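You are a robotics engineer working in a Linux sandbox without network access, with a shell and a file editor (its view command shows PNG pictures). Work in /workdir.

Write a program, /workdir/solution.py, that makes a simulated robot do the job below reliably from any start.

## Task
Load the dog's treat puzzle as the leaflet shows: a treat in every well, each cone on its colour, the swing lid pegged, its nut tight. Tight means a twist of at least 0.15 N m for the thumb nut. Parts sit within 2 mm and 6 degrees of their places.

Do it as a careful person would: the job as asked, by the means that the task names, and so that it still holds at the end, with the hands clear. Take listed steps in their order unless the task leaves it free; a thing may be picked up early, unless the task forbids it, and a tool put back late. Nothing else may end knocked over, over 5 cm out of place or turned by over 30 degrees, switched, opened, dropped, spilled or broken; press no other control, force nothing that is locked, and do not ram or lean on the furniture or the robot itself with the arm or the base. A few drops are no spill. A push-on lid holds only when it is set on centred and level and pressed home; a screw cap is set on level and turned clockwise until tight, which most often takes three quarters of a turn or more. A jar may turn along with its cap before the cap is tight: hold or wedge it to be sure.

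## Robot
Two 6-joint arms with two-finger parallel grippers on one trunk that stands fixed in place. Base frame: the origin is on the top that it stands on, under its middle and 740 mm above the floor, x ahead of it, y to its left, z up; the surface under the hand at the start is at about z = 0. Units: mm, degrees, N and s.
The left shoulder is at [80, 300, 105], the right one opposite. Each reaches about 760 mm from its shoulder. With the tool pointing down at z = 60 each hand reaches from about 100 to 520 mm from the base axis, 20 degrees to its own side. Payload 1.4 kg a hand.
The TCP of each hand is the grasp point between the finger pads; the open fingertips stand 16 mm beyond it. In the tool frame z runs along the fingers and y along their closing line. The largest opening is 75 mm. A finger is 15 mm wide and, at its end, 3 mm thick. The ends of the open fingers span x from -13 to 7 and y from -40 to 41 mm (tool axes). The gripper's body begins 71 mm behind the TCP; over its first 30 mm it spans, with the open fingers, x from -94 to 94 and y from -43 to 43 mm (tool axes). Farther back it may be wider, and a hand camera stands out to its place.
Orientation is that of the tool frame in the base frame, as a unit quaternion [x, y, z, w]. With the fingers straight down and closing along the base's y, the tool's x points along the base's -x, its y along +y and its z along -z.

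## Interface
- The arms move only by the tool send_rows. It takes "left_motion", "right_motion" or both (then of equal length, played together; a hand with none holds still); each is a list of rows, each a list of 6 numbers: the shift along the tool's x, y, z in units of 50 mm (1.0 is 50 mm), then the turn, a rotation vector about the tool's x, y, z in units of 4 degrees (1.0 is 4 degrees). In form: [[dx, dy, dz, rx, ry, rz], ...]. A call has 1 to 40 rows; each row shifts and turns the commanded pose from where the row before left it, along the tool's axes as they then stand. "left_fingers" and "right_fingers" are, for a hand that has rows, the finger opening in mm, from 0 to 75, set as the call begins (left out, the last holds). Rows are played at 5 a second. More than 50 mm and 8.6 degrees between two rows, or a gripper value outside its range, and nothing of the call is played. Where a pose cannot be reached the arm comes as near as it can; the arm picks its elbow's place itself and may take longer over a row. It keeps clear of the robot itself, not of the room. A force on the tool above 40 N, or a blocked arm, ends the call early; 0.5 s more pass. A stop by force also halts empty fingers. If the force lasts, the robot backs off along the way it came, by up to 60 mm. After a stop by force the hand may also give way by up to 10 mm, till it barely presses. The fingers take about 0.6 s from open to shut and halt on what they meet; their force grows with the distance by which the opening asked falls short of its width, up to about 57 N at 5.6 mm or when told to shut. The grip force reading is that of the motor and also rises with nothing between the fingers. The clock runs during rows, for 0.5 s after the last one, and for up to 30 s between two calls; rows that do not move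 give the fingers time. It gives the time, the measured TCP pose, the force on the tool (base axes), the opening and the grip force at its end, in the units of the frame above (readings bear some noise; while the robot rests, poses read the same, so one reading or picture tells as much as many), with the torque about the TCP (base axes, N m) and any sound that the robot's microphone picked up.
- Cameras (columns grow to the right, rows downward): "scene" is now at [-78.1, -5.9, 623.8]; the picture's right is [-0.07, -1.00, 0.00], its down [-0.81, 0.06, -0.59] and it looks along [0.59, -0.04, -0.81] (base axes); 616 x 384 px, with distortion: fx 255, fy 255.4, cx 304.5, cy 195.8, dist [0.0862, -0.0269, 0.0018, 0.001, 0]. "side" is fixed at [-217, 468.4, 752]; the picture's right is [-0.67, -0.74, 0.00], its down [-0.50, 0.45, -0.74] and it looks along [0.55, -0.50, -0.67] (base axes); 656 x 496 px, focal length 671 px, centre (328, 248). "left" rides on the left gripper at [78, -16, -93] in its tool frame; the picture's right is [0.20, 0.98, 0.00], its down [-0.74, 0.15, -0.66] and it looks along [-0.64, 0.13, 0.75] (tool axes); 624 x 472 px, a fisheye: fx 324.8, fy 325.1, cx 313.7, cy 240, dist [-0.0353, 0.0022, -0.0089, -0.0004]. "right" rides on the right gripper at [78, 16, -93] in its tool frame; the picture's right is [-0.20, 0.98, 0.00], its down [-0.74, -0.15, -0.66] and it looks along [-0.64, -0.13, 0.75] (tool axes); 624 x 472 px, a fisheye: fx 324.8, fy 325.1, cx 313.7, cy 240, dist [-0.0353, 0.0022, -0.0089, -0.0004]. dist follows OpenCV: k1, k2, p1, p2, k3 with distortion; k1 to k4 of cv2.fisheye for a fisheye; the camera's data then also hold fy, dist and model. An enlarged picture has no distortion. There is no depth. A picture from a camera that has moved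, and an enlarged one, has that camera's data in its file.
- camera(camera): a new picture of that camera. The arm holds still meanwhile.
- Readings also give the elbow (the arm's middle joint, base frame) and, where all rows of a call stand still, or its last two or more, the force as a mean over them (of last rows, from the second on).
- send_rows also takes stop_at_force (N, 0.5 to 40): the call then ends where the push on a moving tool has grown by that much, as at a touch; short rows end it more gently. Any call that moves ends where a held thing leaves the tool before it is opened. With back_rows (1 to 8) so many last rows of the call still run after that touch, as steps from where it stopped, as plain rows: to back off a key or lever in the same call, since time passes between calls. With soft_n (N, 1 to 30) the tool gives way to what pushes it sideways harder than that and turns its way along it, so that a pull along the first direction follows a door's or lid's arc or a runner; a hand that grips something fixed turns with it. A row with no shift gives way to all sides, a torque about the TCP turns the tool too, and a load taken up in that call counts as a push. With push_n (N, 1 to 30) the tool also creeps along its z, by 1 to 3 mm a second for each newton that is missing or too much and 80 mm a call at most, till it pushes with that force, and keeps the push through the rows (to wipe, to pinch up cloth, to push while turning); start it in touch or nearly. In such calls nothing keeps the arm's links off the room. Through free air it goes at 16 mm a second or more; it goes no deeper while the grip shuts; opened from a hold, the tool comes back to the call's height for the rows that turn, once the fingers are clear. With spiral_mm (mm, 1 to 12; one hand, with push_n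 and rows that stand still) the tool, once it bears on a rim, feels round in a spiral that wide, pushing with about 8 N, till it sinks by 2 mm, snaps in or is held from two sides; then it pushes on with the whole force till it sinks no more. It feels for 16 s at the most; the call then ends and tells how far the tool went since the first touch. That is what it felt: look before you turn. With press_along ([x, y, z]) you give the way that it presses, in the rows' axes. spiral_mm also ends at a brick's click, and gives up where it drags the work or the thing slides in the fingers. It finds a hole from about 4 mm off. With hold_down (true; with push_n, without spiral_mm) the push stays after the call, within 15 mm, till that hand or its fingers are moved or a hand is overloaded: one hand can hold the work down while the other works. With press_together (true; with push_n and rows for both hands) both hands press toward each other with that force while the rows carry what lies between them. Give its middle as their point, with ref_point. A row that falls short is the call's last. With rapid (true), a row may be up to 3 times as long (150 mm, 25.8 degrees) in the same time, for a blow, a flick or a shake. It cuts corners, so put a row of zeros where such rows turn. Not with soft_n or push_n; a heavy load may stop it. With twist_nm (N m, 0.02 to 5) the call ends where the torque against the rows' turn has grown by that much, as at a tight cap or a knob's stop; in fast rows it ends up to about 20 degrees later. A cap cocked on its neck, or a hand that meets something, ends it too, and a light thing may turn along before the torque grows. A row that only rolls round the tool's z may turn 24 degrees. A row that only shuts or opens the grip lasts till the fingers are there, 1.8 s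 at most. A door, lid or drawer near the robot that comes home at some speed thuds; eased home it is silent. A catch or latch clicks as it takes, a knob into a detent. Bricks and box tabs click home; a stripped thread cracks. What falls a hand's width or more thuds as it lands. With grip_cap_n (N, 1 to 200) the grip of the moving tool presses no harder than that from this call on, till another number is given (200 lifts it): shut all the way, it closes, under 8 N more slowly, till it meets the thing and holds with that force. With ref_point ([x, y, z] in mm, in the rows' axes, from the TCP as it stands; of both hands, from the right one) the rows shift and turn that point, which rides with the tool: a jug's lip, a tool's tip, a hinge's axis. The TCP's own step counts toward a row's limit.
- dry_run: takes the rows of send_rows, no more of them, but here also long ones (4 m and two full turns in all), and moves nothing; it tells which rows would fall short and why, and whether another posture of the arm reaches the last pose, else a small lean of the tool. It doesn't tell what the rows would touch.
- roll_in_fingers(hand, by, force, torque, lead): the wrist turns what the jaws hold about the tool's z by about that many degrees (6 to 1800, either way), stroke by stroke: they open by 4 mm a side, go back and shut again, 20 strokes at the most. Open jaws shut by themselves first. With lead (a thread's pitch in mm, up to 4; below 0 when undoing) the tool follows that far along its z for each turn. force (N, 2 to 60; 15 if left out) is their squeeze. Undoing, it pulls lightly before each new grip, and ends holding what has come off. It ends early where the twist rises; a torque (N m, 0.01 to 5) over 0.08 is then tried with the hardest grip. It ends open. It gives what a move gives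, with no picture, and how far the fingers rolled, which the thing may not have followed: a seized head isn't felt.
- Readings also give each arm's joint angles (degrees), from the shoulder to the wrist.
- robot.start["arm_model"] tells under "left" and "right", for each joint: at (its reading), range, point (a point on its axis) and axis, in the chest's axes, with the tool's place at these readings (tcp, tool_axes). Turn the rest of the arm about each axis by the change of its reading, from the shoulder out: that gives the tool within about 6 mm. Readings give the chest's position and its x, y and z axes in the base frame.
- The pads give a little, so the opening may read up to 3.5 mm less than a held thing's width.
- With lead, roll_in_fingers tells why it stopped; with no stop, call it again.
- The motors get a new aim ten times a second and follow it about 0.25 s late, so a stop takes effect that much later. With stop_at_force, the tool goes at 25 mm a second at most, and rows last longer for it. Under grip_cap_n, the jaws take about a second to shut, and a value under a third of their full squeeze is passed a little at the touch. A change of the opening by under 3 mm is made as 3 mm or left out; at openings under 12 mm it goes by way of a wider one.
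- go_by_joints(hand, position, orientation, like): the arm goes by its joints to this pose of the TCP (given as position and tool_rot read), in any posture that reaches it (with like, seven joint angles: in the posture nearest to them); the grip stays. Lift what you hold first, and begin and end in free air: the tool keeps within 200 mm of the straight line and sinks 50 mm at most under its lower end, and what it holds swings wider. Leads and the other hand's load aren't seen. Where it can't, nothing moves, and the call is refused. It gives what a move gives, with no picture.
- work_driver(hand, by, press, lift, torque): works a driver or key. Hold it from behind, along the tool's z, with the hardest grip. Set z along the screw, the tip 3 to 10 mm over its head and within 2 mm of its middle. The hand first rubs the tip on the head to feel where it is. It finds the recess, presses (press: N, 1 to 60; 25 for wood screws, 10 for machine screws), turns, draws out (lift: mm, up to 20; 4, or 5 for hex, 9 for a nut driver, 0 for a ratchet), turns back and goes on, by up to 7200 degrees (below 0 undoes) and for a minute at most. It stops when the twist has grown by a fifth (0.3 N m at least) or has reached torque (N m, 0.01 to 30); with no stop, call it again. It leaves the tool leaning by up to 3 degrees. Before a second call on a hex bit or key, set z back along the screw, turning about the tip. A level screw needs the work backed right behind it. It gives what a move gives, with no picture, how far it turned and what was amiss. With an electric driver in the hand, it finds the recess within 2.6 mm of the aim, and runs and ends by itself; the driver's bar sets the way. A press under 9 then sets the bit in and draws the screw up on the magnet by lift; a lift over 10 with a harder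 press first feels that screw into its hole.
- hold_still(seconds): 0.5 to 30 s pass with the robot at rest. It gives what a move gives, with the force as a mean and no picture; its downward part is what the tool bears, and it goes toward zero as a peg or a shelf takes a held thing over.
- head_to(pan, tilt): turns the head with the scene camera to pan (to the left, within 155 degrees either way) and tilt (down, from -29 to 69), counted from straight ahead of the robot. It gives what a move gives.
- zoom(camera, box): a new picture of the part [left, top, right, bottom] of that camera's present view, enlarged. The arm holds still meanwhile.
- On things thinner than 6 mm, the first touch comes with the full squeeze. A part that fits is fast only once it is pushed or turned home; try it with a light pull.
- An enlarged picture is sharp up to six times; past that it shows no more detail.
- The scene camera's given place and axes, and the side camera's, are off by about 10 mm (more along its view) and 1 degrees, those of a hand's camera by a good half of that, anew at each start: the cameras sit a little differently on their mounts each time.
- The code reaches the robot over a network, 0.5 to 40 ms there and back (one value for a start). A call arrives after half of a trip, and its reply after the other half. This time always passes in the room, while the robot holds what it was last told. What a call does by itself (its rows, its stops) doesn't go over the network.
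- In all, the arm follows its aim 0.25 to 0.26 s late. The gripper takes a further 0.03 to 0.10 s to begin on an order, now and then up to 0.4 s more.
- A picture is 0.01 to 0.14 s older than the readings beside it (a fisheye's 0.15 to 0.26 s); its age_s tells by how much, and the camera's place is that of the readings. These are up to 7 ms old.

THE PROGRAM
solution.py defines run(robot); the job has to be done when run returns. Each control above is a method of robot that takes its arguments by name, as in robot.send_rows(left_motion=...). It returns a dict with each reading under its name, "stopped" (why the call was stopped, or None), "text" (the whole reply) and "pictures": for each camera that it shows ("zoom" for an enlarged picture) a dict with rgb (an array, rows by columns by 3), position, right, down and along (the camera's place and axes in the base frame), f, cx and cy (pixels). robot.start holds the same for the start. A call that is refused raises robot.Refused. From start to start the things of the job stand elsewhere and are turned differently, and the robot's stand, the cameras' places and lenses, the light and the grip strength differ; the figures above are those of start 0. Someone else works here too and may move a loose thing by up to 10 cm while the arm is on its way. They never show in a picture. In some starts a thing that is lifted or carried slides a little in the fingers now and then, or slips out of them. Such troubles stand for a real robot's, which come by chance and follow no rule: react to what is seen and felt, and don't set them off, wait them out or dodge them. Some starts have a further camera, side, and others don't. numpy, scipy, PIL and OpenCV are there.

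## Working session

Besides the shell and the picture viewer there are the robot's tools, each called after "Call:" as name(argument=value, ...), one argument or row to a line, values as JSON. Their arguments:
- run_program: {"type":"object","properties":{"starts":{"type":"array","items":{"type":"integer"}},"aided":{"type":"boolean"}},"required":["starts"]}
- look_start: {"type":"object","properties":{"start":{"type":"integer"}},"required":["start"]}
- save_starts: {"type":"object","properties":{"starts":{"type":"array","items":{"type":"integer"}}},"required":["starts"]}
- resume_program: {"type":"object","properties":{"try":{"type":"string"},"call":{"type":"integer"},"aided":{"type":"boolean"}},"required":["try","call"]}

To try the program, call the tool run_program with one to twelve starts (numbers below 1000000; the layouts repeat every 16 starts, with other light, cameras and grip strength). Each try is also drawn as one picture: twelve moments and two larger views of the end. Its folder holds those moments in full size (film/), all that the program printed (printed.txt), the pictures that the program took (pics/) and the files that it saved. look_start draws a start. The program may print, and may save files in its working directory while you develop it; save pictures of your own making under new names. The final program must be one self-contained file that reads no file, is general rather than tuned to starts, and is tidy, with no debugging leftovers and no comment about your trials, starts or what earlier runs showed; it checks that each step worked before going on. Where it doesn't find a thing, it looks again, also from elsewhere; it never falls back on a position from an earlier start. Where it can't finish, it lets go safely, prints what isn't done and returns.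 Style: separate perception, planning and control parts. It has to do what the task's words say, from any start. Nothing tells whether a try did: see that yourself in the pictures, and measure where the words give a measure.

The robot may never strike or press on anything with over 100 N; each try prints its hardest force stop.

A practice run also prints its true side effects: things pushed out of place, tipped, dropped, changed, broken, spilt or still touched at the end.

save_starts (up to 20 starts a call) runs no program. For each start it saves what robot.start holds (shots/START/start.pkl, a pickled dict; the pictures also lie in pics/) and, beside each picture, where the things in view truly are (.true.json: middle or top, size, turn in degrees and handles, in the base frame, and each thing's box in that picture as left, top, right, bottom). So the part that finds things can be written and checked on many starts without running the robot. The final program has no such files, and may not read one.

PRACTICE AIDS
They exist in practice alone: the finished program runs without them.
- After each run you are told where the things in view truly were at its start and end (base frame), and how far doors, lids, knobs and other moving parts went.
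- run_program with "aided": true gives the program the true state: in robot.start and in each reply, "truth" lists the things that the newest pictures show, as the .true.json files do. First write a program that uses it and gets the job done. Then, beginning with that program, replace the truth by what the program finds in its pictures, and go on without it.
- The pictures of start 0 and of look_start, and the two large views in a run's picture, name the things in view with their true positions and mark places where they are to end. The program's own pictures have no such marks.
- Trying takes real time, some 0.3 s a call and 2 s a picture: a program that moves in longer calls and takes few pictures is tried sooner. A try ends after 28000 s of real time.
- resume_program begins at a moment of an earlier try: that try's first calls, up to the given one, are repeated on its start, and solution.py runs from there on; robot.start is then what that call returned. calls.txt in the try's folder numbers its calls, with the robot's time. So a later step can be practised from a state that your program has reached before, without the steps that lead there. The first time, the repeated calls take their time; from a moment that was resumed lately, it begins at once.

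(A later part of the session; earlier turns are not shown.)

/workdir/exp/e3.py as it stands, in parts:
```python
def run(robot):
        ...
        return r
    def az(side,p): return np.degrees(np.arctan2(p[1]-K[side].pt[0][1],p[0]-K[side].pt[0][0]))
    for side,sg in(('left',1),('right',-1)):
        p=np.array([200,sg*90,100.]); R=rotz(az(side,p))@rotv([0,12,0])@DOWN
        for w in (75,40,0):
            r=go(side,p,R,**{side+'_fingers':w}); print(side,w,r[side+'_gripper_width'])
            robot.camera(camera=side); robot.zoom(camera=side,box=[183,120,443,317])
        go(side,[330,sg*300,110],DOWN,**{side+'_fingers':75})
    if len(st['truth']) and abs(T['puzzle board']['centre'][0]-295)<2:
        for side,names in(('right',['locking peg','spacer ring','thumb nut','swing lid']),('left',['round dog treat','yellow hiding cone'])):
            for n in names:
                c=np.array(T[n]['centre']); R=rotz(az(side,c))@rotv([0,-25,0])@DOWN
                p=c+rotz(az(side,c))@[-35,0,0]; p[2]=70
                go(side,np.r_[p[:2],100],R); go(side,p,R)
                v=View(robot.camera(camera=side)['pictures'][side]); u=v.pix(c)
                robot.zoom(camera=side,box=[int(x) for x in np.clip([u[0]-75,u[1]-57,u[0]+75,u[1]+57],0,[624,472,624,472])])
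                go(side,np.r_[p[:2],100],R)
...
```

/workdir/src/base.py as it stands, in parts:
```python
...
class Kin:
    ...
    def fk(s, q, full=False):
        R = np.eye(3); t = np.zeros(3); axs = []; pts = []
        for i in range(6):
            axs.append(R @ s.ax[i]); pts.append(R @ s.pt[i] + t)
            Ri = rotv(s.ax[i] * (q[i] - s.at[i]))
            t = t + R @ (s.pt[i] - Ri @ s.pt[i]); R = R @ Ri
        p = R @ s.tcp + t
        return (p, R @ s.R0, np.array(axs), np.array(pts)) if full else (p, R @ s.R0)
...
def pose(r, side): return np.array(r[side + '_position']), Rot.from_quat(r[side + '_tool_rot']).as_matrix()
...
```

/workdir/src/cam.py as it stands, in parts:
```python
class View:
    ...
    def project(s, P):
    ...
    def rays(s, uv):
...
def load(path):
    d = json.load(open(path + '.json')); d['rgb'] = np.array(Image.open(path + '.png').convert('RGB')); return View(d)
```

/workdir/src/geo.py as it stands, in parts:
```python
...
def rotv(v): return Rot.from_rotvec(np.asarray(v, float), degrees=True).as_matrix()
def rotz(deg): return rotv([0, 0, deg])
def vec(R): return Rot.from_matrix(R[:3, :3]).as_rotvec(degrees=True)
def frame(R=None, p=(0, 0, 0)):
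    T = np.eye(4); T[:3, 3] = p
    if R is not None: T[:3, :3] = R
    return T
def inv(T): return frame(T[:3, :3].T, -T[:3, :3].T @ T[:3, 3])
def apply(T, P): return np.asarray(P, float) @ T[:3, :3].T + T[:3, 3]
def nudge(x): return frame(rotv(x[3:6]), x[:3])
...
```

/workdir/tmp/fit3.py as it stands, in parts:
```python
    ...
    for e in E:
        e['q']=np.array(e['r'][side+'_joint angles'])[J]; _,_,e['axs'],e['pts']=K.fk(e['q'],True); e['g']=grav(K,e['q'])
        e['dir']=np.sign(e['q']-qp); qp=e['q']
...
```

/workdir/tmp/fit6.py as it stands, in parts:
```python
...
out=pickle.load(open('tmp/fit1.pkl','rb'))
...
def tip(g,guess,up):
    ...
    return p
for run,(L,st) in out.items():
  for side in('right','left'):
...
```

View /workdir/tmp/m.png

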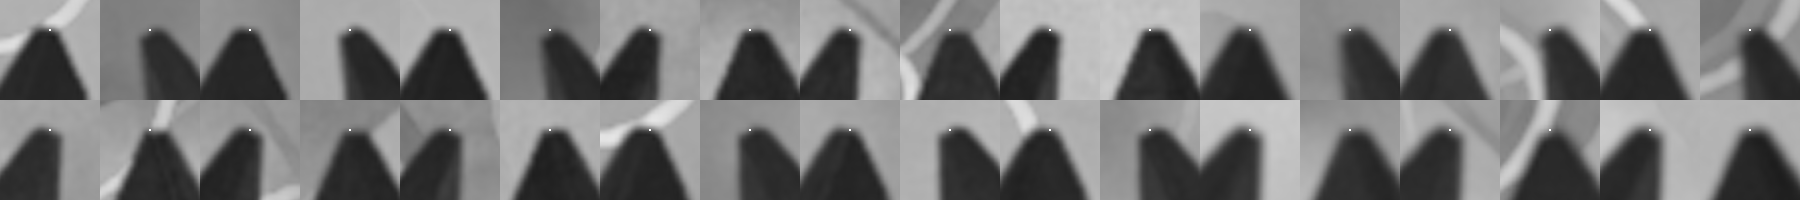

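```bash
cd /workdir; cat > tmp/fit7.py <<'EOF'
src=open('tmp/fit6.py').read(); exec(src[:src.index('for run,(L')])
for run,(L,st) in out.items():
  B=[t for t in st['truth'] if t['name']=='puzzle board'][0]
  for side in('right','left'):
    K=Kin(st,side); E=[e for e in L if e['side']==side and e['tag'] in('pose','base')]
    V=[load(e['f']) for e in E]; v=V[0]
    M0=np.mean([inv(frame(*pose(e['r'],side)[::-1]))@x.T for e,x in zip(E,V)],0); M0[:3,:3]=Rot.from_matrix(M0[:3,:3]).as_matrix()
    g=np.max([cv2.GaussianBlur(x.img.max(2),(0,0),.6) for x in V[:8]],0); rays=[]
    for s in(-1,1):
        a=v.project(apply(inv(M0),[[0,s*38.5,16],[0,s*38.5,17]])); up=(a[1]-a[0])/np.linalg.norm(a[1]-a[0])
        rays.append(v.rays(tip(g,a[0],up)))
    qp=K.at
    for e,x in zip(E,V):
        e['q']=np.array(e['r'][side+'_joint angles'])[J]; _,_,e['axs'],e['pts']=K.fk(e['q'],True); e['dir']=np.sign(e['q']-qp); qp=e['q']; e['C']=x.T
    def err(e,x):
        dq=x[:6]-np.array([.14,0,0,.04,.07,.04])*e['dir']
        T=frame(None,K.pt[0])@frame(rotv([x[16],x[17],0]),[0,0,0])@frame(None,-K.pt[0])
        for i in range(6):
            R=rotv(e['axs'][i]*dq[i]); T=T@frame(R,e['pts'][i]-R@e['pts'][i])
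            if i in(1,2): d=e['pts'][i+1]-e['pts'][i]; T=T@frame(None,d/np.linalg.norm(d)*x[19+i])
        Tb=frame(rotz(B['yaw']+x[15]),np.r_[B['centre'][:2],30]+x[12:15])
        pred=T@e['C']@nudge(x[6:12]); meas=Tb@inv(e['T'])
        return np.r_[meas[:3,3]-pred[:3,3],vec(meas[:3,:3]@pred[:3,:3].T)]
    def tips(x):
        M=M0@nudge(x[6:12]); return np.cross(np.array([[x[18],-x[19],16],[x[18],x[19],16]])+[[5,-38.5,0],[5,38.5,0]]-M[:3,3],np.array(rays)@M[:3,:3].T).ravel()
    for tilt,link,half in((1e-3,1e-3,3),(1,1e-3,3),(1,3,3),(1,3,1e-3)):
        sig=np.r_[[3]*6,[8]*3,[1]*3,9,9,9,2,tilt,tilt,3,half,link,link]
        s=least_squares(lambda x:np.r_[np.concatenate([err(e,x)/[.3,.3,.3,.1,.1,.1] for e in E]),tips(x)/.15,x/sig],np.zeros(22))
        R=np.array([err(e,s.x) for e in E])
        print(run[4:],side[0],'rms',R.std(0),'dq',s.x[:6].round(1),'b',s.x[12:15].round(1),'tilt',s.x[16:18],'tip',s.x[18:20],'link',s.x[20:22].round(1))
EOF
python3 tmp/fit7.py
```

```text
start11 r rms [0.33 0.28 0.33 0.07 0.09 0.06] dq [ 0.1  0.3  0.   0.1  0.4 -2.3] b [-0.1 -2.   4.1] tilt [-0. -0.] tip [-0.69  1.15] link [ 0. -0.]
start11 r rms [0.3  0.27 0.2  0.06 0.09 0.06] dq [-0.   0.4  0.   0.1 -0.1 -2.3] b [-0.5 -1.5  3.9] tilt [-0.23 -0.37] tip [-0.71  1.2 ] link [ 0. -0.]
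start11 r rms [0.3  0.26 0.2  0.06 0.09 0.06] dq [-0.   0.4 -0.   0.1 -0.1 -2.3] b [-0.7 -1.8  4.2] tilt [-0.21 -0.39] tip [-0.68  1.16] link [ 0.1 -0.4]
start11 r rms [0.39 0.32 0.22 0.06 0.09 0.06] dq [ 0.   0.3  0.   0.2 -0.  -2. ] b [-0.9 -2.   2.3] tilt [-0.21 -0.38] tip [1.02 0.  ] link [ 0.7 -0.9]
start11 l rms [0.59 0.42 0.76 0.16 0.17 0.07] dq [ 0.6  0.3 -0.3  0.2  1.8 -1.7] b [0.1 1.3 8.5] tilt [ 0. -0.] tip [-2.83  1.61] link [-0. -0.]
start11 l rms [0.54 0.38 0.26 0.09 0.13 0.05] dq [ 0.1  0.3 -0.4  0.2  0.7 -1.7] b [-1.2  0.2  8.3] tilt [ 0.73 -0.99] tip [-2.98  1.56] link [-0. -0.]
start11 l rms [0.52 0.4  0.24 0.09 0.13 0.05] dq [ 0.1  0.5 -0.3  0.2  0.7 -1.7] b [-1.9  1.3  7.9] tilt [ 0.61 -1.06] tip [-3.11  1.59] link [-0.2 -1.3]
start11 l rms [0.52 0.45 0.25 0.09 0.13 0.05] dq [ 0.1  0.4 -0.5  0.5  0.6 -1.3] b [-1.6  0.9  5.9] tilt [ 0.63 -1.05] tip [-0.28  0.  ] link [ 0.4 -1.2]
start4 r rms [0.36 0.23 0.61 0.12 0.09 0.07] dq [ 0.3  0.3  0.  -0.1  0.6 -0.3] b [0.6 1.2 3.9] tilt [-0. -0.] tip [-1.55  0.91] link [0. 0.]
start4 r rms [0.28 0.23 0.21 0.06 0.08 0.04] dq [-0.   0.8 -0.  -0.1 -0.3 -0.4] b [-0.4  1.9  4. ] tilt [-0.31 -0.92] tip [-1.63  1.05] link [0. 0.]
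start4 r rms [0.25 0.23 0.21 0.06 0.08 0.04] dq [-0.   0.7 -0.4  0.3 -0.3 -0.3] b [-0.1  2.3  6.6] tilt [-0.34 -0.89] tip [-1.44  0.98] link [0.9 0.4]
start4 r rms [0.26 0.3  0.21 0.06 0.08 0.04] dq [ 0.   0.6 -0.4  0.4 -0.3 -0.1] b [-0.3  2.2  5.1] tilt [-0.34 -0.89] tip [0.02 0.  ] link [1.3 0. ]
start4 l rms [0.42 0.36 0.82 0.16 0.06 0.09] dq [ 0.   0.3  0.6 -1.2  0.4  0.4] b [ 3.5 -1.1  1.5] tilt [ 0. -0.] tip [-0.24  0.36] link [ 0. -0.]
start4 l rms [0.4  0.33 0.3  0.07 0.04 0.08] dq [-0.3  0.6  0.6 -1.1 -0.6  0.4] b [ 2.2 -1.4  2.1] tilt [ 0.31 -1.08] tip [-0.4   0.37] link [ 0. -0.]
start4 l rms [0.37 0.32 0.25 0.07 0.04 0.08] dq [-0.3  0.7  0.2 -0.7 -0.6  0.5] b [ 1.3 -0.3  4.8] tilt [ 0.23 -1.14] tip [-0.37  0.31] link [ 1.2 -1.8]
start4 l rms [0.37 0.33 0.25 0.07 0.04 0.08] dq [-0.3  0.7  0.2 -0.7 -0.6  0.5] b [ 1.4 -0.4  4.2] tilt [ 0.22 -1.14] tip [0.18 0.  ] link [ 1.3 -1.8]
start27 r rms [0.33 0.3  0.44 0.08 0.09 0.08] dq [ 0.1  0.4 -0.4  0.4  0.3 -2.4] b [ 1.2 -0.8  6. ] tilt [-0. -0.] tip [-1.82  1.47] link [0. 0.]
start27 r rms [0.31 0.29 0.31 0.07 0.09 0.07] dq [-0.1  0.5 -0.4  0.4 -0.1 -2.5] b [ 0.8 -0.2  5.8] tilt [-0.27 -0.36] tip [-1.86  1.55] link [ 0. -0.]
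start27 r rms [0.3  0.29 0.31 0.07 0.09 0.07] dq [-0.1  0.4 -0.7  0.7 -0.1 -2.5] b [ 0.8 -0.2  7.5] tilt [-0.27 -0.37] tip [-1.7   1.46] link [ 0.6 -0.1]
start27 r rms [0.37 0.39 0.31 0.07 0.08 0.07] dq [-0.   0.3 -0.7  0.8 -0.1 -2.2] b [ 0.6 -0.4  5.6] tilt [-0.27 -0.35] tip [0.34 0.  ] link [ 1.3 -0.6]
start27 l rms [0.58 0.47 0.8  0.13 0.21 0.1 ] dq [ 0.6  0.4 -0.7  0.5  1.9 -1.9] b [1.  0.6 8.9] tilt [ 0. -0.] tip [-2.54  1.64] link [ 0. -0.]
start27 l rms [0.5  0.41 0.35 0.08 0.18 0.06] dq [ 0.2  0.1 -0.7  0.5  0.7 -1.9] b [ 0.1 -0.9  8.5] tilt [ 1.02 -0.8 ] tip [-2.72  1.61] link [ 0. -0.]
start27 l rms [0.47 0.4  0.32 0.08 0.18 0.06] dq [ 0.2  0.1 -1.1  0.9  0.7 -1.8] b [-0.9  0.3 11. ] tilt [ 0.9  -0.89] tip [-2.66  1.51] link [ 1.  -1.6]
start27 l rms [0.49 0.47 0.32 0.09 0.18 0.06] dq [ 0.2  0.1 -1.3  1.2  0.6 -1.6] b [-0.6  0.   9.4] tilt [ 0.92 -0.88] tip [-0.5  0. ] link [ 1.6 -1.5]
```

```bash
cd /workdir && ls -la . src exp tmp runs && cat src/base.py src/cam.py
```

```text
.:
total 60
drwxr-xr-x  9 agent agent  4096 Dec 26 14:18 .
drwxr-xr-x 22 root  root   4096 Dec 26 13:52 ..
drwxr-xr-x  2 agent agent  4096 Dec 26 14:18 exp
-rw-r--r--  1 agent agent   683 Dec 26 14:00 montage.py
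drwxr-xr-x  2 agent agent  4096 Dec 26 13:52 pics
drwxr-xr-x 11 agent agent  4096 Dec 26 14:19 runs
drwxr-xr-x 18 agent agent  4096 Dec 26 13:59 shots
-rw-r--r--  1 agent agent 14596 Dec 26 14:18 solution.py
drwxr-xr-x  2 agent agent  4096 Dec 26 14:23 src
drwxr-xr-x  3 agent agent  4096 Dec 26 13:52 start0
drwxr-xr-x  2 agent agent  4096 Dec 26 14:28 tmp

exp:
total 20
drwxr-xr-x 2 agent agent 4096 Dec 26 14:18 .
drwxr-xr-x 9 agent agent 4096 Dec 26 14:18 ..
-rw-r--r-- 1 agent agent 1731 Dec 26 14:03 e1.py
-rw-r--r-- 1 agent agent 1572 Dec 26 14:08 e2.py
-rw-r--r-- 1 agent agent 2580 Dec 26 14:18 e3.py

runs:
total 44
drwxr-xr-x 11 agent agent 4096 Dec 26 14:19 .
drwxr-xr-x  9 agent agent 4096 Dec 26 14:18 ..
drwxr-xr-x  4 agent agent 4096 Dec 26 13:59 002_start0
drwxr-xr-x  3 agent agent 4096 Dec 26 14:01 003_start1
drwxr-xr-x  4 agent agent 4096 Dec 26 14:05 004_start0
drwxr-xr-x  4 agent agent 4096 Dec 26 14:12 005_start11
drwxr-xr-x  4 agent agent 4096 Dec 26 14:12 005_start27
drwxr-xr-x  4 agent agent 4096 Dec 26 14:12 005_start4
drwxr-xr-x  4 agent agent 4096 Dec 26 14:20 006_start11
drwxr-xr-x  4 agent agent 4096 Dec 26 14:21 006_start27
drwxr-xr-x  4 agent agent 4096 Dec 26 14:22 006_start4

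src:
total 28
drwxr-xr-x 2 agent agent 4096 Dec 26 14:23 .
drwxr-xr-x 9 agent agent 4096 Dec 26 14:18 ..
-rw-r--r-- 1 agent agent 2265 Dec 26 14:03 base.py
-rw-r--r-- 1 agent agent 2467 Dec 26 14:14 cam.py
-rw-r--r-- 1 agent agent 7284 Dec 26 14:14 geo.py
-rw-r--r-- 1 agent agent 2492 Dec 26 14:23 part.py

tmp:
total 4732
drwxr-xr-x 2 agent agent    4096 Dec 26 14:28 .
drwxr-xr-x 9 agent agent    4096 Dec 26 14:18 ..
-rw-r--r-- 1 agent agent    1038 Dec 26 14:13 cols.py
-rw-r--r-- 1 agent agent 3306381 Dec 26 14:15 fit1.pkl
-rw-r--r-- 1 agent agent    1035 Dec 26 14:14 fit1.py
-rw-r--r-- 1 agent agent     975 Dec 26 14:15 fit2.py
-rw-r--r-- 1 agent agent    2266 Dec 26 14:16 fit3.py
-rw-r--r-- 1 agent agent    1622 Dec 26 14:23 fit4.py
-rw-r--r-- 1 agent agent    2666 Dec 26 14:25 fit5.py
-rw-r--r-- 1 agent agent    1660 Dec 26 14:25 fit6.py
-rw-r--r-- 1 agent agent    2114 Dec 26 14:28 fit7.py
-rw-r--r-- 1 agent agent   93405 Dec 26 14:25 m.png
-rw-r--r-- 1 agent agent 1392171 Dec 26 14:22 m2.png
-rw-r--r-- 1 agent agent     453 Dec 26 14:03 reach.py
-rw-r--r-- 1 agent agent     706 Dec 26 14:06 rect.py
import numpy as np, pickle, cv2, time
from scipy.spatial.transform import Rotation as Rot
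np.set_printoptions(precision=2, suppress=True, linewidth=160)
DOWN = np.diag([-1.0, 1.0, -1.0])
J = [0, 1, 3, 4, 5, 6]
def rotz(deg): return Rot.from_euler('z', deg, degrees=True).as_matrix()
def rotv(v): return Rot.from_rotvec(v, degrees=True).as_matrix()
def vec(R): return Rot.from_matrix(R).as_rotvec(degrees=True)
class Kin:
    def __init__(s, start, side):
        m = start['arm_model'][side]
        o = np.array(start['chest position'])
        s.at = np.array(m['at'])[J]; s.rng = np.array(m['range'])[J]
        s.pt = np.array(m['point'])[J] + o; s.ax = np.array(m['axis'])[J]
        s.ax /= np.linalg.norm(s.ax, axis=1)[:, None]
        s.tcp = np.array(m['tcp']) + o
        s.R0 = Rot.from_matrix(np.array(m['tool_axes']).T).as_matrix()
    def fk(s, q, full=False):
        R = np.eye(3); t = np.zeros(3); axs = []; pts = []
        for i in range(6):
            axs.append(R @ s.ax[i]); pts.append(R @ s.pt[i] + t)
            Ri = rotv(s.ax[i] * (q[i] - s.at[i]))
            t = t + R @ (s.pt[i] - Ri @ s.pt[i]); R = R @ Ri
        p = R @ s.tcp + t
        return (p, R @ s.R0, np.array(axs), np.array(pts)) if full else (p, R @ s.R0)
    def ik(s, p, R, q=None):
        q = np.array(s.at if q is None else q, float)
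        for it in range(60):
            pc, Rc, axs, pts = s.fk(q, True)
            e = np.r_[p - pc, 200 * np.radians(vec(R @ Rc.T))]
            if np.linalg.norm(e) < 0.02: break
            Jm = np.vstack([np.cross(axs, pc - pts).T, 200 * axs.T])
            d = np.degrees(np.linalg.solve(Jm.T @ Jm + 25 * np.eye(6), Jm.T @ e))
            q += d * min(1, 20 / np.abs(d).max())
        return q, np.linalg.norm(e)
    def margin(s, q): return np.minimum(q - s.rng[:, 0], s.rng[:, 1] - q)
def pose(r, side): return np.array(r[side + '_position']), Rot.from_quat(r[side + '_tool_rot']).as_matrix()
def rows_between(p0, R0, p1, R1, step=30., turn=7.):
    w = vec(R0.T @ R1)
    n = int(max(1, np.ceil(np.linalg.norm(p1 - p0) / step), np.ceil(np.linalg.norm(w) / turn)))
    rows = []
    for k in range(n):
        Rk = R0 @ rotv(w * k / n)
        rows.append(list(Rk.T @ (p1 - p0) / n / 50) + list(w / n / 4))
    return rows
class View:
    """One picture with its lens; rays and points are in the camera's own frame."""
    def __init__(s, pic):
        s.rgb = np.asarray(pic["rgb"]); s.img = s.rgb.astype(np.float32)
        s.f = np.array([pic['f'], pic.get('fy', pic['f'])], float)
        s.c = np.array([pic['cx'], pic['cy']], float)
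        s.model = pic.get('model'); s.dist = np.array(pic.get('dist', []), float)
        s.R = Rot.from_matrix(np.array([pic['right'], pic['down'], pic['along']], float).T).as_matrix()
        s.p = np.array(pic["position"], float); s.T = frame(s.R, s.p)
    def project(s, P):
        P = np.asarray(P, float)
        if s.model == 'fisheye':
            r = np.maximum(np.hypot(P[..., 0], P[..., 1]), 1e-9)
            t = np.arctan2(r, P[..., 2]); t2 = np.minimum(t, 1.45) ** 2; k = s.dist
            xy = P[..., :2] * (t * (1 + t2 * (k[0] + t2 * (k[1] + t2 * (k[2] + t2 * k[3])))) / r)[..., None]
        else:
            xy = P[..., :2] / np.maximum(P[..., 2:], 1e-6)
            if s.model == 'radial':
                k1, k2, p1, p2, k3 = s.dist; x, y = xy[..., 0], xy[..., 1]; r2 = np.minimum(x * x + y * y, 3.0)
                g = 1 + r2 * (k1 + r2 * (k2 + r2 * k3))
                xy = np.stack([x * g + 2 * p1 * x * y + p2 * (r2 + 2 * x * x), y * g + p1 * (r2 + 2 * y * y) + 2 * p2 * x * y], -1)
        return xy * s.f + s.c - PIX
    def rays(s, uv):
        xy = (np.asarray(uv, float) + PIX - s.c) / s.f
        if s.model == 'fisheye':
            td = np.maximum(np.linalg.norm(xy, axis=-1), 1e-9); t = td.copy(); k = s.dist
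            for _ in range(12):
                t2 = np.minimum(t, 1.45) ** 2
                t = td / (1 + t2 * (k[0] + t2 * (k[1] + t2 * (k[2] + t2 * k[3]))))
            return np.concatenate([xy * (np.sin(t) / td)[..., None], np.cos(t)[..., None]], -1)
        d = np.concatenate([xy, np.ones(xy.shape[:-1] + (1,))], -1)
        if s.model == 'radial':
            for _ in range(12):
                d[..., :2] += 0.8 * (np.asarray(uv, float) - s.project(d)) / s.f
        return d / np.linalg.norm(d, axis=-1, keepdims=True)
    def pix(s, W): return s.project((np.asarray(W, float) - s.p) @ s.R)
    def on_plane(s, uv, z):
        d = s.rays(uv) @ s.R.T
        return s.p + d * ((z - s.p[2]) / d[..., 2])[..., None]
PIX = 0.5
import json
from PIL import Image
def load(path):
    d = json.load(open(path + '.json')); d['rgb'] = np.array(Image.open(path + '.png').convert('RGB')); return View(d)
```

```bash
cd /workdir && cat src/geo.py src/part.py
```

```text
import numpy as np, cv2, pickle, json
from scipy.spatial.transform import Rotation as Rot
from scipy.ndimage import gaussian_filter1d
np.set_printoptions(precision=2, suppress=True, linewidth=160)
def rotv(v): return Rot.from_rotvec(np.asarray(v, float), degrees=True).as_matrix()
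def rotz(deg): return rotv([0, 0, deg])
def vec(R): return Rot.from_matrix(R[:3, :3]).as_rotvec(degrees=True)
def frame(R=None, p=(0, 0, 0)):
    T = np.eye(4); T[:3, 3] = p
    if R is not None: T[:3, :3] = R
    return T
def inv(T): return frame(T[:3, :3].T, -T[:3, :3].T @ T[:3, 3])
def apply(T, P): return np.asarray(P, float) @ T[:3, :3].T + T[:3, 3]
def nudge(x): return frame(rotv(x[3:6]), x[:3])
def ramp(x, a, b): return np.clip((x - a) / (b - a), 0, 1)
COLOURS = dict(blue=(212, 16, .22), red=(2, 11, .33), yellow=(46, 11, .48), green=(125, 32, .2), brown=(25, 7, .44),
               orange=(24, 9, .55), purple=(275, 28, .25), teal=(178, 14, .3))
def likeness(rgb, name):
    hsv = cv2.cvtColor(np.asarray(rgb, np.float32) / 255, cv2.COLOR_RGB2HSV)
    hue, width, sat = COLOURS[name]
    off = np.abs((hsv[..., 0] - hue + 180) % 360 - 180)
    return ramp(off, width + 3, width - 3) * ramp(hsv[..., 1], sat - .05, sat + .05) * ramp(hsv[..., 2], .04, .09)
STEP = 0.5
def profiles(view, uv, n, reach):
    t = np.arange(-reach - 4, reach + 4.01, STEP)
    side = np.c_[-n[:, 1], n[:, 0]]
    out = 0
    for s in (-0.8, 0, 0.8):
        at = ((uv + s * side)[:, None] + n[:, None] * t[None, :, None]).astype(np.float32)
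        out = out + cv2.remap(view.img, at[..., 0], at[..., 1], cv2.INTER_LINEAR, borderMode=cv2.BORDER_REPLICATE)
    return t, out / 3
def peak(t, strength, score):
    k = np.clip(np.argmax(score, 1), 1, len(t) - 2); i = np.arange(len(k))
    a, b, c = strength[i, k - 1], strength[i, k], strength[i, k + 1]
    return t[k] + STEP * np.clip(0.5 * (a - c) / np.minimum(a - 2 * b + c, -1e-6), -1, 1), score[i, k]
def crests(g):
    m = np.zeros(g.shape, bool); m[:, 1:-1] = (g[:, 1:-1] >= g[:, :-2]) & (g[:, 1:-1] > g[:, 2:]); return m
def shifted(a, px): return np.roll(a, -int(round(px / STEP)), axis=1)
SIGNAL = dict(red=(1, 0, -1), yellow=(.7, .3, -1), green=(0, 1, -1), hole=(0, -.4, -.6))
def board_edges(view, uv, n, kind, reach):
    """n points from the feature out onto the blue top."""
    t, prof = profiles(view, uv, n, reach)
    g = -gaussian_filter1d(prof @ np.array(SIGNAL[kind], np.float32), 0.8 / STEP, axis=1, order=1) / STEP
    blue = likeness(prof, 'blue')
    gate = shifted(blue, 2.5) * shifted(blue if kind == 'hole' else np.maximum(likeness(prof, kind), .6 * (1 - blue)), -2)
    rel = g / (shifted(prof[..., 2], 2.5) + 10)
    score = np.minimum(rel / .05, 1 + rel) * gate * crests(g) * (np.abs(t) <= reach) * (1 - .4 * np.abs(t) / reach)
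    d, s = peak(t, g, score)
    return d, s > .3
def circle(c, r, n):
    a = (np.arange(n) + .5) * 2 * np.pi / n
    out = np.c_[np.cos(a), np.sin(a), 0 * a]
    return np.asarray(c, float) + r * out, out
def visible(view, P, uv):
    h, w = view.img.shape[:2]
    ok = (uv[:, 0] > 4) & (uv[:, 0] < w - 5) & (uv[:, 1] > 4) & (uv[:, 1] < h - 5)
    return ok & (P[:, 2] > 0.55 * np.linalg.norm(P, axis=1))
def normals(view, T, P, N):
    uv = view.project(apply(T, P))
    tan = view.project(apply(T, P + .1 * np.cross([0, 0, 1], N))) - uv
    n = np.c_[tan[:, 1], -tan[:, 0]]; n /= np.linalg.norm(n, axis=1)[:, None] + 1e-12
    return uv, n * np.sign(np.sum(n * (view.project(apply(T, P + .1 * N)) - uv), 1))[:, None]
G0 = dict(rx=75., ry=-40., rin=23.5, rout=27.5, rw=17.3, wx=48., wy=36., px=90., rp=6.5)
def board_model(g):
    out = []
    for x, name in ((-g['rx'], 'red'), (0, 'yellow'), (g['rx'], 'green')):
        P, N = circle([x, g['ry'], 0], g['rout'], 48); out.append((name, P, N))
        P, N = circle([x, g['ry'], 0], g['rin'], 40); out.append((name, P, -N))
        out.append(('hole',) + circle([x, g['ry'], 0], g['rw'], 32))
    for s in (-1, 1):
        out.append(('hole',) + circle([s * g['wx'], g['wy'], 0], g['rw'], 48))
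        out.append(('hole',) + circle([s * g['px'], g['wy'], 0], g['rp'], 24))
    return out
def match_board(view, T, model, reach):
    idx, tgt, nn = [], [], []; base = 0; seen = 0
    for kind, P, N in model:
        uv, n = normals(view, T, P, N)
        v = np.flatnonzero(visible(view, apply(T, P), uv)); seen += len(v)
        if len(v):
            d, ok = board_edges(view, uv[v], n[v], kind, reach)
            idx.append(base + v[ok]); tgt.append((uv[v] + d[:, None] * n[v])[ok]); nn.append(n[v][ok])
        base += len(P)
    return np.concatenate(idx), np.vstack(tgt), np.vstack(nn), seen
def solve(res, x, scale, prior=None, iters=5):
    x = np.array(x, float); W = np.zeros((len(x), len(x))) if prior is None else np.diag(1 / np.asarray(prior, float) ** 2)
    for _ in range(iters):
        r = res(x); Jm = np.stack([(res(x + e) - r) / 1e-3 for e in 1e-3 * np.eye(len(x))], 1)
        w = 1 / (1 + (r / scale) ** 2) ** 2 / scale ** 2
        H = Jm.T @ (Jm * w[:, None]) + W + 1e-9 * np.eye(len(x))
        x -= np.linalg.solve(H, Jm.T @ (w * r) + W @ x)
    return x, res(x), H
def fit_board(view, T, model, reaches=(12, 8, 4, 2)):
    P = np.vstack([m[1] for m in model])
    for reach in reaches:
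        i, tgt, n, seen = match_board(view, T, model, reach)
        x, r, H = solve(lambda x: np.sum((view.project(apply(T @ nudge(x), P[i])) - tgt) * n, 1), np.zeros(6), reach * .4, [10, 10, 10, 3, 3, 3])
        T = T @ nudge(x)
    return T, r, seen, (i, tgt, n)
def search_board(view, Tcam, centre, span, yaws, z=30., mm=2.):
    k = int((span + 150) / mm); ax = np.arange(-k, k + 1) * mm
    X, Y = np.meshgrid(ax + centre[0], ax + centre[1], indexing='ij')
    Pc = apply(inv(Tcam), np.stack([X, Y, 0 * X + z], -1)); uv = view.project(Pc).astype(np.float32)
    uv[Pc[..., 2] < 0.3 * np.linalg.norm(Pc, axis=-1)] = -10
    flat = cv2.remap(view.img, uv[..., 0], uv[..., 1], cv2.INTER_LINEAR)
    maps = {c: likeness(flat, c) for c in ('blue', 'red', 'yellow', 'green')}
    b = flat[..., 2]; top = cv2.morphologyEx(b, cv2.MORPH_CLOSE, np.ones((21, 21)))
    maps['hole'] = maps['blue'] * ramp(b / (top + 1), .8, .55)
    maps['pale'] = (1 - maps['blue']) * ramp(flat[..., 0], 50, 90)
    maps = {c: cv2.GaussianBlur(m, (0, 0), 1.2) for c, m in maps.items()}
    h = int(148 / mm); t = np.arange(-h, h + 1) * mm; U, V = np.meshgrid(t, t, indexing='ij'); best = (-1e9,)
    for yaw in yaws:
        c, s = np.cos(np.radians(yaw)), np.sin(np.radians(yaw)); u, v = c * U + s * V, c * V - s * U
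        inside = (np.abs(u) < 120) & (np.abs(v) < 76)
        tpl = dict(blue=inside * .25 - .25, pale=inside * -.25, hole=0 * u)
        tpl['blue'] = inside * .15
        for x, name in ((-75, 'red'), (0, 'yellow'), (75, 'green')):
            r = np.hypot(u - x, v + 40); tpl[name] = 5. * (np.abs(r - 25.5) < 3.5); tpl['hole'] += r < 17
        tpl['hole'] += (np.hypot(np.abs(u) - 48, v - 36) < 17) + 2 * (np.hypot(np.abs(u) - 90, v - 36) < 7)
        score = sum(cv2.matchTemplate(maps[c], tpl[c].astype(np.float32), cv2.TM_CCORR) for c in tpl)
        i, j = np.unravel_index(score.argmax(), score.shape)
        if score[i, j] > best[0]: best = (score[i, j], frame(rotz(yaw), [X[i + h, j + h], Y[i + h, j + h], z]))
    return best
def turned(profile, n=48):
    a = np.arange(n) * 2 * np.pi / n
    return np.vstack([np.c_[r * np.cos(a), r * np.sin(a), z + 0 * a] for r, z in profile])
def outline(view, T, verts, count=120):
    """Points of a convex solid that form its outline, with their pixels and outward normals."""
    Pc = apply(T, verts); w = Pc.mean(0); w /= np.linalg.norm(w)
    u = np.cross([0, 1, 0], w); u /= np.linalg.norm(u)
    flat = np.c_[Pc @ u, Pc @ np.cross(w, u)] / (Pc @ w)[:, None]
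    k = cv2.convexHull((flat * 1000).astype(np.float32), returnPoints=False).ravel(); k = np.r_[k, k[0]]
    s = np.r_[0, np.cumsum(np.linalg.norm(np.diff(flat[k], axis=0), axis=1))]
    at = (np.arange(count) + .5) / count * s[-1]; j = np.searchsorted(s, at) - 1
    a, b = verts[k[j]], verts[k[j + 1]]
    P = a + (b - a) * ((at - s[j]) / (s[j + 1] - s[j]))[:, None]
    uv = view.project(apply(T, P)); d = view.project(apply(T, P + .01 * (b - a))) - uv
    n = np.c_[d[:, 1], -d[:, 0]]; n /= np.linalg.norm(n, axis=1)[:, None] + 1e-12
    return P, uv, n * np.sign(np.sum(n * (uv - uv.mean(0))))
def band(a, lo, hi):
    ks = np.linspace(lo, hi, 3); return sum(shifted(a, k) for k in ks) / 3
def part_edges(view, uv, n, colour, reach):
    """n points out of the part."""
    t, prof = profiles(view, uv, n, reach)
    g = gaussian_filter1d(prof, 0.9 / STEP, axis=1, order=1) / STEP
    if colour in COLOURS:
        m = likeness(prof, colour); g = np.linalg.norm(g, axis=2)
        gate = band(m, -4, -2) * (1 - band(m, 2, 4))
        rel = g / (prof.mean(2) + 25)
    else:
        g = g.mean(2); rel = g / (prof.mean(2) + 15)
        inner = shifted(prof, -3)
        gate = ramp(inner.max(2) - inner.min(2), 30, 18) if colour == 'black' else 1
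    score = np.minimum(rel / .04, 1 + .5 * rel) * gate * crests(g) * (np.abs(t) <= reach) * (1 - .4 * np.abs(t) / reach)
    d, s = peak(t, g, score)
    return d, s > .35
def match_part(view, T, verts, colour, reach, count=120):
    P, uv, n = outline(view, T, verts, count)
    v = visible(view, apply(T, P), uv)
    d, ok = part_edges(view, uv, n, colour, reach); ok &= v
    return P[ok], (uv + d[:, None] * n)[ok], n[ok]
def draw(view, T, verts, tgt=None):
    im = view.rgb.copy(); P, uv, n = outline(view, T, verts, 300)
    for p in uv: cv2.circle(im, tuple(np.round(p).astype(int).tolist()), 0, (255, 255, 255), -1)
    if tgt is not None:
        for p in tgt: cv2.circle(im, tuple(np.round(p).astype(int).tolist()), 1, (255, 0, 255), -1)
    return im
```

```bash
cd /workdir && cat tmp/fit6.py tmp/fit7.py; cat exp/e3.py
```

```text
for f in('base','geo','cam','part'): exec(open(f'src/{f}.py').read())
from scipy.optimize import least_squares
out=pickle.load(open('tmp/fit1.pkl','rb'))
CR=[]
def tip(g,guess,up):
    K=4; R=48
    x0,y0=np.round(guess).astype(int)-R
    c=cv2.resize(g[y0:y0+2*R,x0:x0+2*R],None,fx=K,fy=K,interpolation=cv2.INTER_CUBIC)
    lo,hi=np.percentile(c,[4,75]); m=(c<lo+.5*(hi-lo)).astype(np.uint8)
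    n,lab,st,_=cv2.connectedComponentsWithStats(m); k=1+np.argmax(st[1:,4]); Y,X=np.nonzero(lab==k); pts=(np.c_[X,Y]+.5)/K-.5+[x0,y0]
    s=pts@up; e=np.sort(s)[-6:].mean(); p=pts[s>e-3].mean(0); p=p+up*(e-p@up)
    im=np.clip(c,0,255).astype(np.uint8); x,y=((p-[x0,y0]+.5)*K).astype(int); im[y-1:y+1,x-1:x+1]=255; CR.append(im[y-30:y+70,x-50:x+50])
    return p
for run,(L,st) in out.items():
  for side in('right','left'):
    E=[e for e in L if e['side']==side and e['tag']=='pose']
    M0=np.mean([inv(frame(*pose(e['r'],side)[::-1]))@load(e['f']).T for e in E],0)
    for sub in(E[:5],E[5:10],E[10:15]):
        V=[load(e['f']) for e in sub]; v=V[0]; g=np.max([cv2.GaussianBlur(x.img.max(2),(0,0),.6) for x in V],0)
        rays=[]
        for s in(-1,1):
            a=v.project(apply(inv(M0),[[0,s*38.5,16],[0,s*38.5,17]])); up=(a[1]-a[0])/np.linalg.norm(a[1]-a[0])
            rays.append(M0[:3,:3]@v.rays(tip(g,a[0],up)))
        s=least_squares(lambda x:np.cross(np.array([[0,-38.5,16],[0,38.5,16]])-x,rays).ravel(),M0[:3,3])
        print(run,side,'cam axes',M0[:3,:3].T@(s.x-M0[:3,3]),'tool',s.x-M0[:3,3],'res',np.abs(s.fun).max().round(2))
    print(M0[:3,3],vec(M0))
Image.fromarray(np.vstack([np.hstack(CR[:18]),np.hstack(CR[18:])])).save('tmp/m.png')
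src=open('tmp/fit6.py').read(); exec(src[:src.index('for run,(L')])
for run,(L,st) in out.items():
  B=[t for t in st['truth'] if t['name']=='puzzle board'][0]
  for side in('right','left'):
    K=Kin(st,side); E=[e for e in L if e['side']==side and e['tag'] in('pose','base')]
    V=[load(e['f']) for e in E]; v=V[0]
    M0=np.mean([inv(frame(*pose(e['r'],side)[::-1]))@x.T for e,x in zip(E,V)],0); M0[:3,:3]=Rot.from_matrix(M0[:3,:3]).as_matrix()
    g=np.max([cv2.GaussianBlur(x.img.max(2),(0,0),.6) for x in V[:8]],0); rays=[]
    for s in(-1,1):
        a=v.project(apply(inv(M0),[[0,s*38.5,16],[0,s*38.5,17]])); up=(a[1]-a[0])/np.linalg.norm(a[1]-a[0])
        rays.append(v.rays(tip(g,a[0],up)))
    qp=K.at
    for e,x in zip(E,V):
        e['q']=np.array(e['r'][side+'_joint angles'])[J]; _,_,e['axs'],e['pts']=K.fk(e['q'],True); e['dir']=np.sign(e['q']-qp); qp=e['q']; e['C']=x.T
    def err(e,x):
        dq=x[:6]-np.array([.14,0,0,.04,.07,.04])*e['dir']
        T=frame(None,K.pt[0])@frame(rotv([x[16],x[17],0]),[0,0,0])@frame(None,-K.pt[0])
        for i in range(6):
            R=rotv(e['axs'][i]*dq[i]); T=T@frame(R,e['pts'][i]-R@e['pts'][i])
            if i in(1,2): d=e['pts'][i+1]-e['pts'][i]; T=T@frame(None,d/np.linalg.norm(d)*x[19+i])
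        Tb=frame(rotz(B['yaw']+x[15]),np.r_[B['centre'][:2],30]+x[12:15])
        pred=T@e['C']@nudge(x[6:12]); meas=Tb@inv(e['T'])
        return np.r_[meas[:3,3]-pred[:3,3],vec(meas[:3,:3]@pred[:3,:3].T)]
    def tips(x):
        M=M0@nudge(x[6:12]); return np.cross(np.array([[x[18],-x[19],16],[x[18],x[19],16]])+[[5,-38.5,0],[5,38.5,0]]-M[:3,3],np.array(rays)@M[:3,:3].T).ravel()
    for tilt,link,half in((1e-3,1e-3,3),(1,1e-3,3),(1,3,3),(1,3,1e-3)):
        sig=np.r_[[3]*6,[8]*3,[1]*3,9,9,9,2,tilt,tilt,3,half,link,link]
        s=least_squares(lambda x:np.r_[np.concatenate([err(e,x)/[.3,.3,.3,.1,.1,.1] for e in E]),tips(x)/.15,x/sig],np.zeros(22))
        R=np.array([err(e,s.x) for e in E])
        print(run[4:],side[0],'rms',R.std(0),'dq',s.x[:6].round(1),'b',s.x[12:15].round(1),'tilt',s.x[16:18],'tip',s.x[18:20],'link',s.x[20:22].round(1))
def run(robot):
    st=robot.start; log=[]
    T={t['name']:t for t in st['truth']}
    cmd={s:pose(st,s) for s in('left','right')}; K={s:Kin(st,s) for s in cmd}
    def go(side,p,R,**kw):
        pc,Rc=cmd[side]
        r=robot.send_rows(**{side+'_motion':rows_between(pc,Rc,np.array(p,float),R)+[[0]*6]*3},**kw); cmd[side]=(np.array(p,float),R)
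        if r['stopped']: print('STOP',r['text'])
        return r
    def az(side,p): return np.degrees(np.arctan2(p[1]-K[side].pt[0][1],p[0]-K[side].pt[0][0]))
    for side,sg in(('left',1),('right',-1)):
        p=np.array([200,sg*90,100.]); R=rotz(az(side,p))@rotv([0,12,0])@DOWN
        for w in (75,40,0):
            r=go(side,p,R,**{side+'_fingers':w}); print(side,w,r[side+'_gripper_width'])
            robot.camera(camera=side); robot.zoom(camera=side,box=[183,120,443,317])
        go(side,[330,sg*300,110],DOWN,**{side+'_fingers':75})
    if len(st['truth']) and abs(T['puzzle board']['centre'][0]-295)<2:
        for side,names in(('right',['locking peg','spacer ring','thumb nut','swing lid']),('left',['round dog treat','yellow hiding cone'])):
            for n in names:
                c=np.array(T[n]['centre']); R=rotz(az(side,c))@rotv([0,-25,0])@DOWN
                p=c+rotz(az(side,c))@[-35,0,0]; p[2]=70
                go(side,np.r_[p[:2],100],R); go(side,p,R)
                v=View(robot.camera(camera=side)['pictures'][side]); u=v.pix(c)
                robot.zoom(camera=side,box=[int(x) for x in np.clip([u[0]-75,u[1]-57,u[0]+75,u[1]+57],0,[624,472,624,472])])
                go(side,np.r_[p[:2],100],R)
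            go(side,[330,K[side].pt[0][1],110],DOWN)
        side='left'
        for p in ([141,333,24],[9,224,24],[113,205,24]):
          for tilt,roll in((0,0),(0,90),(10,0),(20,0),(30,0),(15,60),(20,45)):
            a=az(side,p); R=rotz(a+roll)@rotv([0,tilt,0])@DOWN; pc,Rc=cmd[side]; rows=[]
            way=[(np.array([60,300,0])+rotz(a*k/3)@[220,0,100],rotz(a*k/3)@DOWN) for k in range(4)]+[(np.r_[p[:2],60]+rotz(a)@[30,0,0],R),(np.array(p,float),R)]
            for w in way:
                rows+=rows_between(pc,Rc,*w,step=100,turn=40); pc,Rc=w
            q,e=K[side].ik(np.array(p,float),R,[-a,0,130,50,90,0])
            print(p,tilt,roll,q,len(rows),robot.dry_run(left_motion=rows,left_fingers=40)['text'][:300])
    for side,sg in(('left',1),('right',-1)):
        for a in (30,60,90):
            go(side,np.array([60,sg*300,0])+rotz(sg*a)@[260,0,150],rotz(sg*a)@rotv([0,-10,0])@DOWN)
    robot.camera(camera='scene')
    robot.head_to(pan=0,tilt=62); robot.camera(camera='scene')
```

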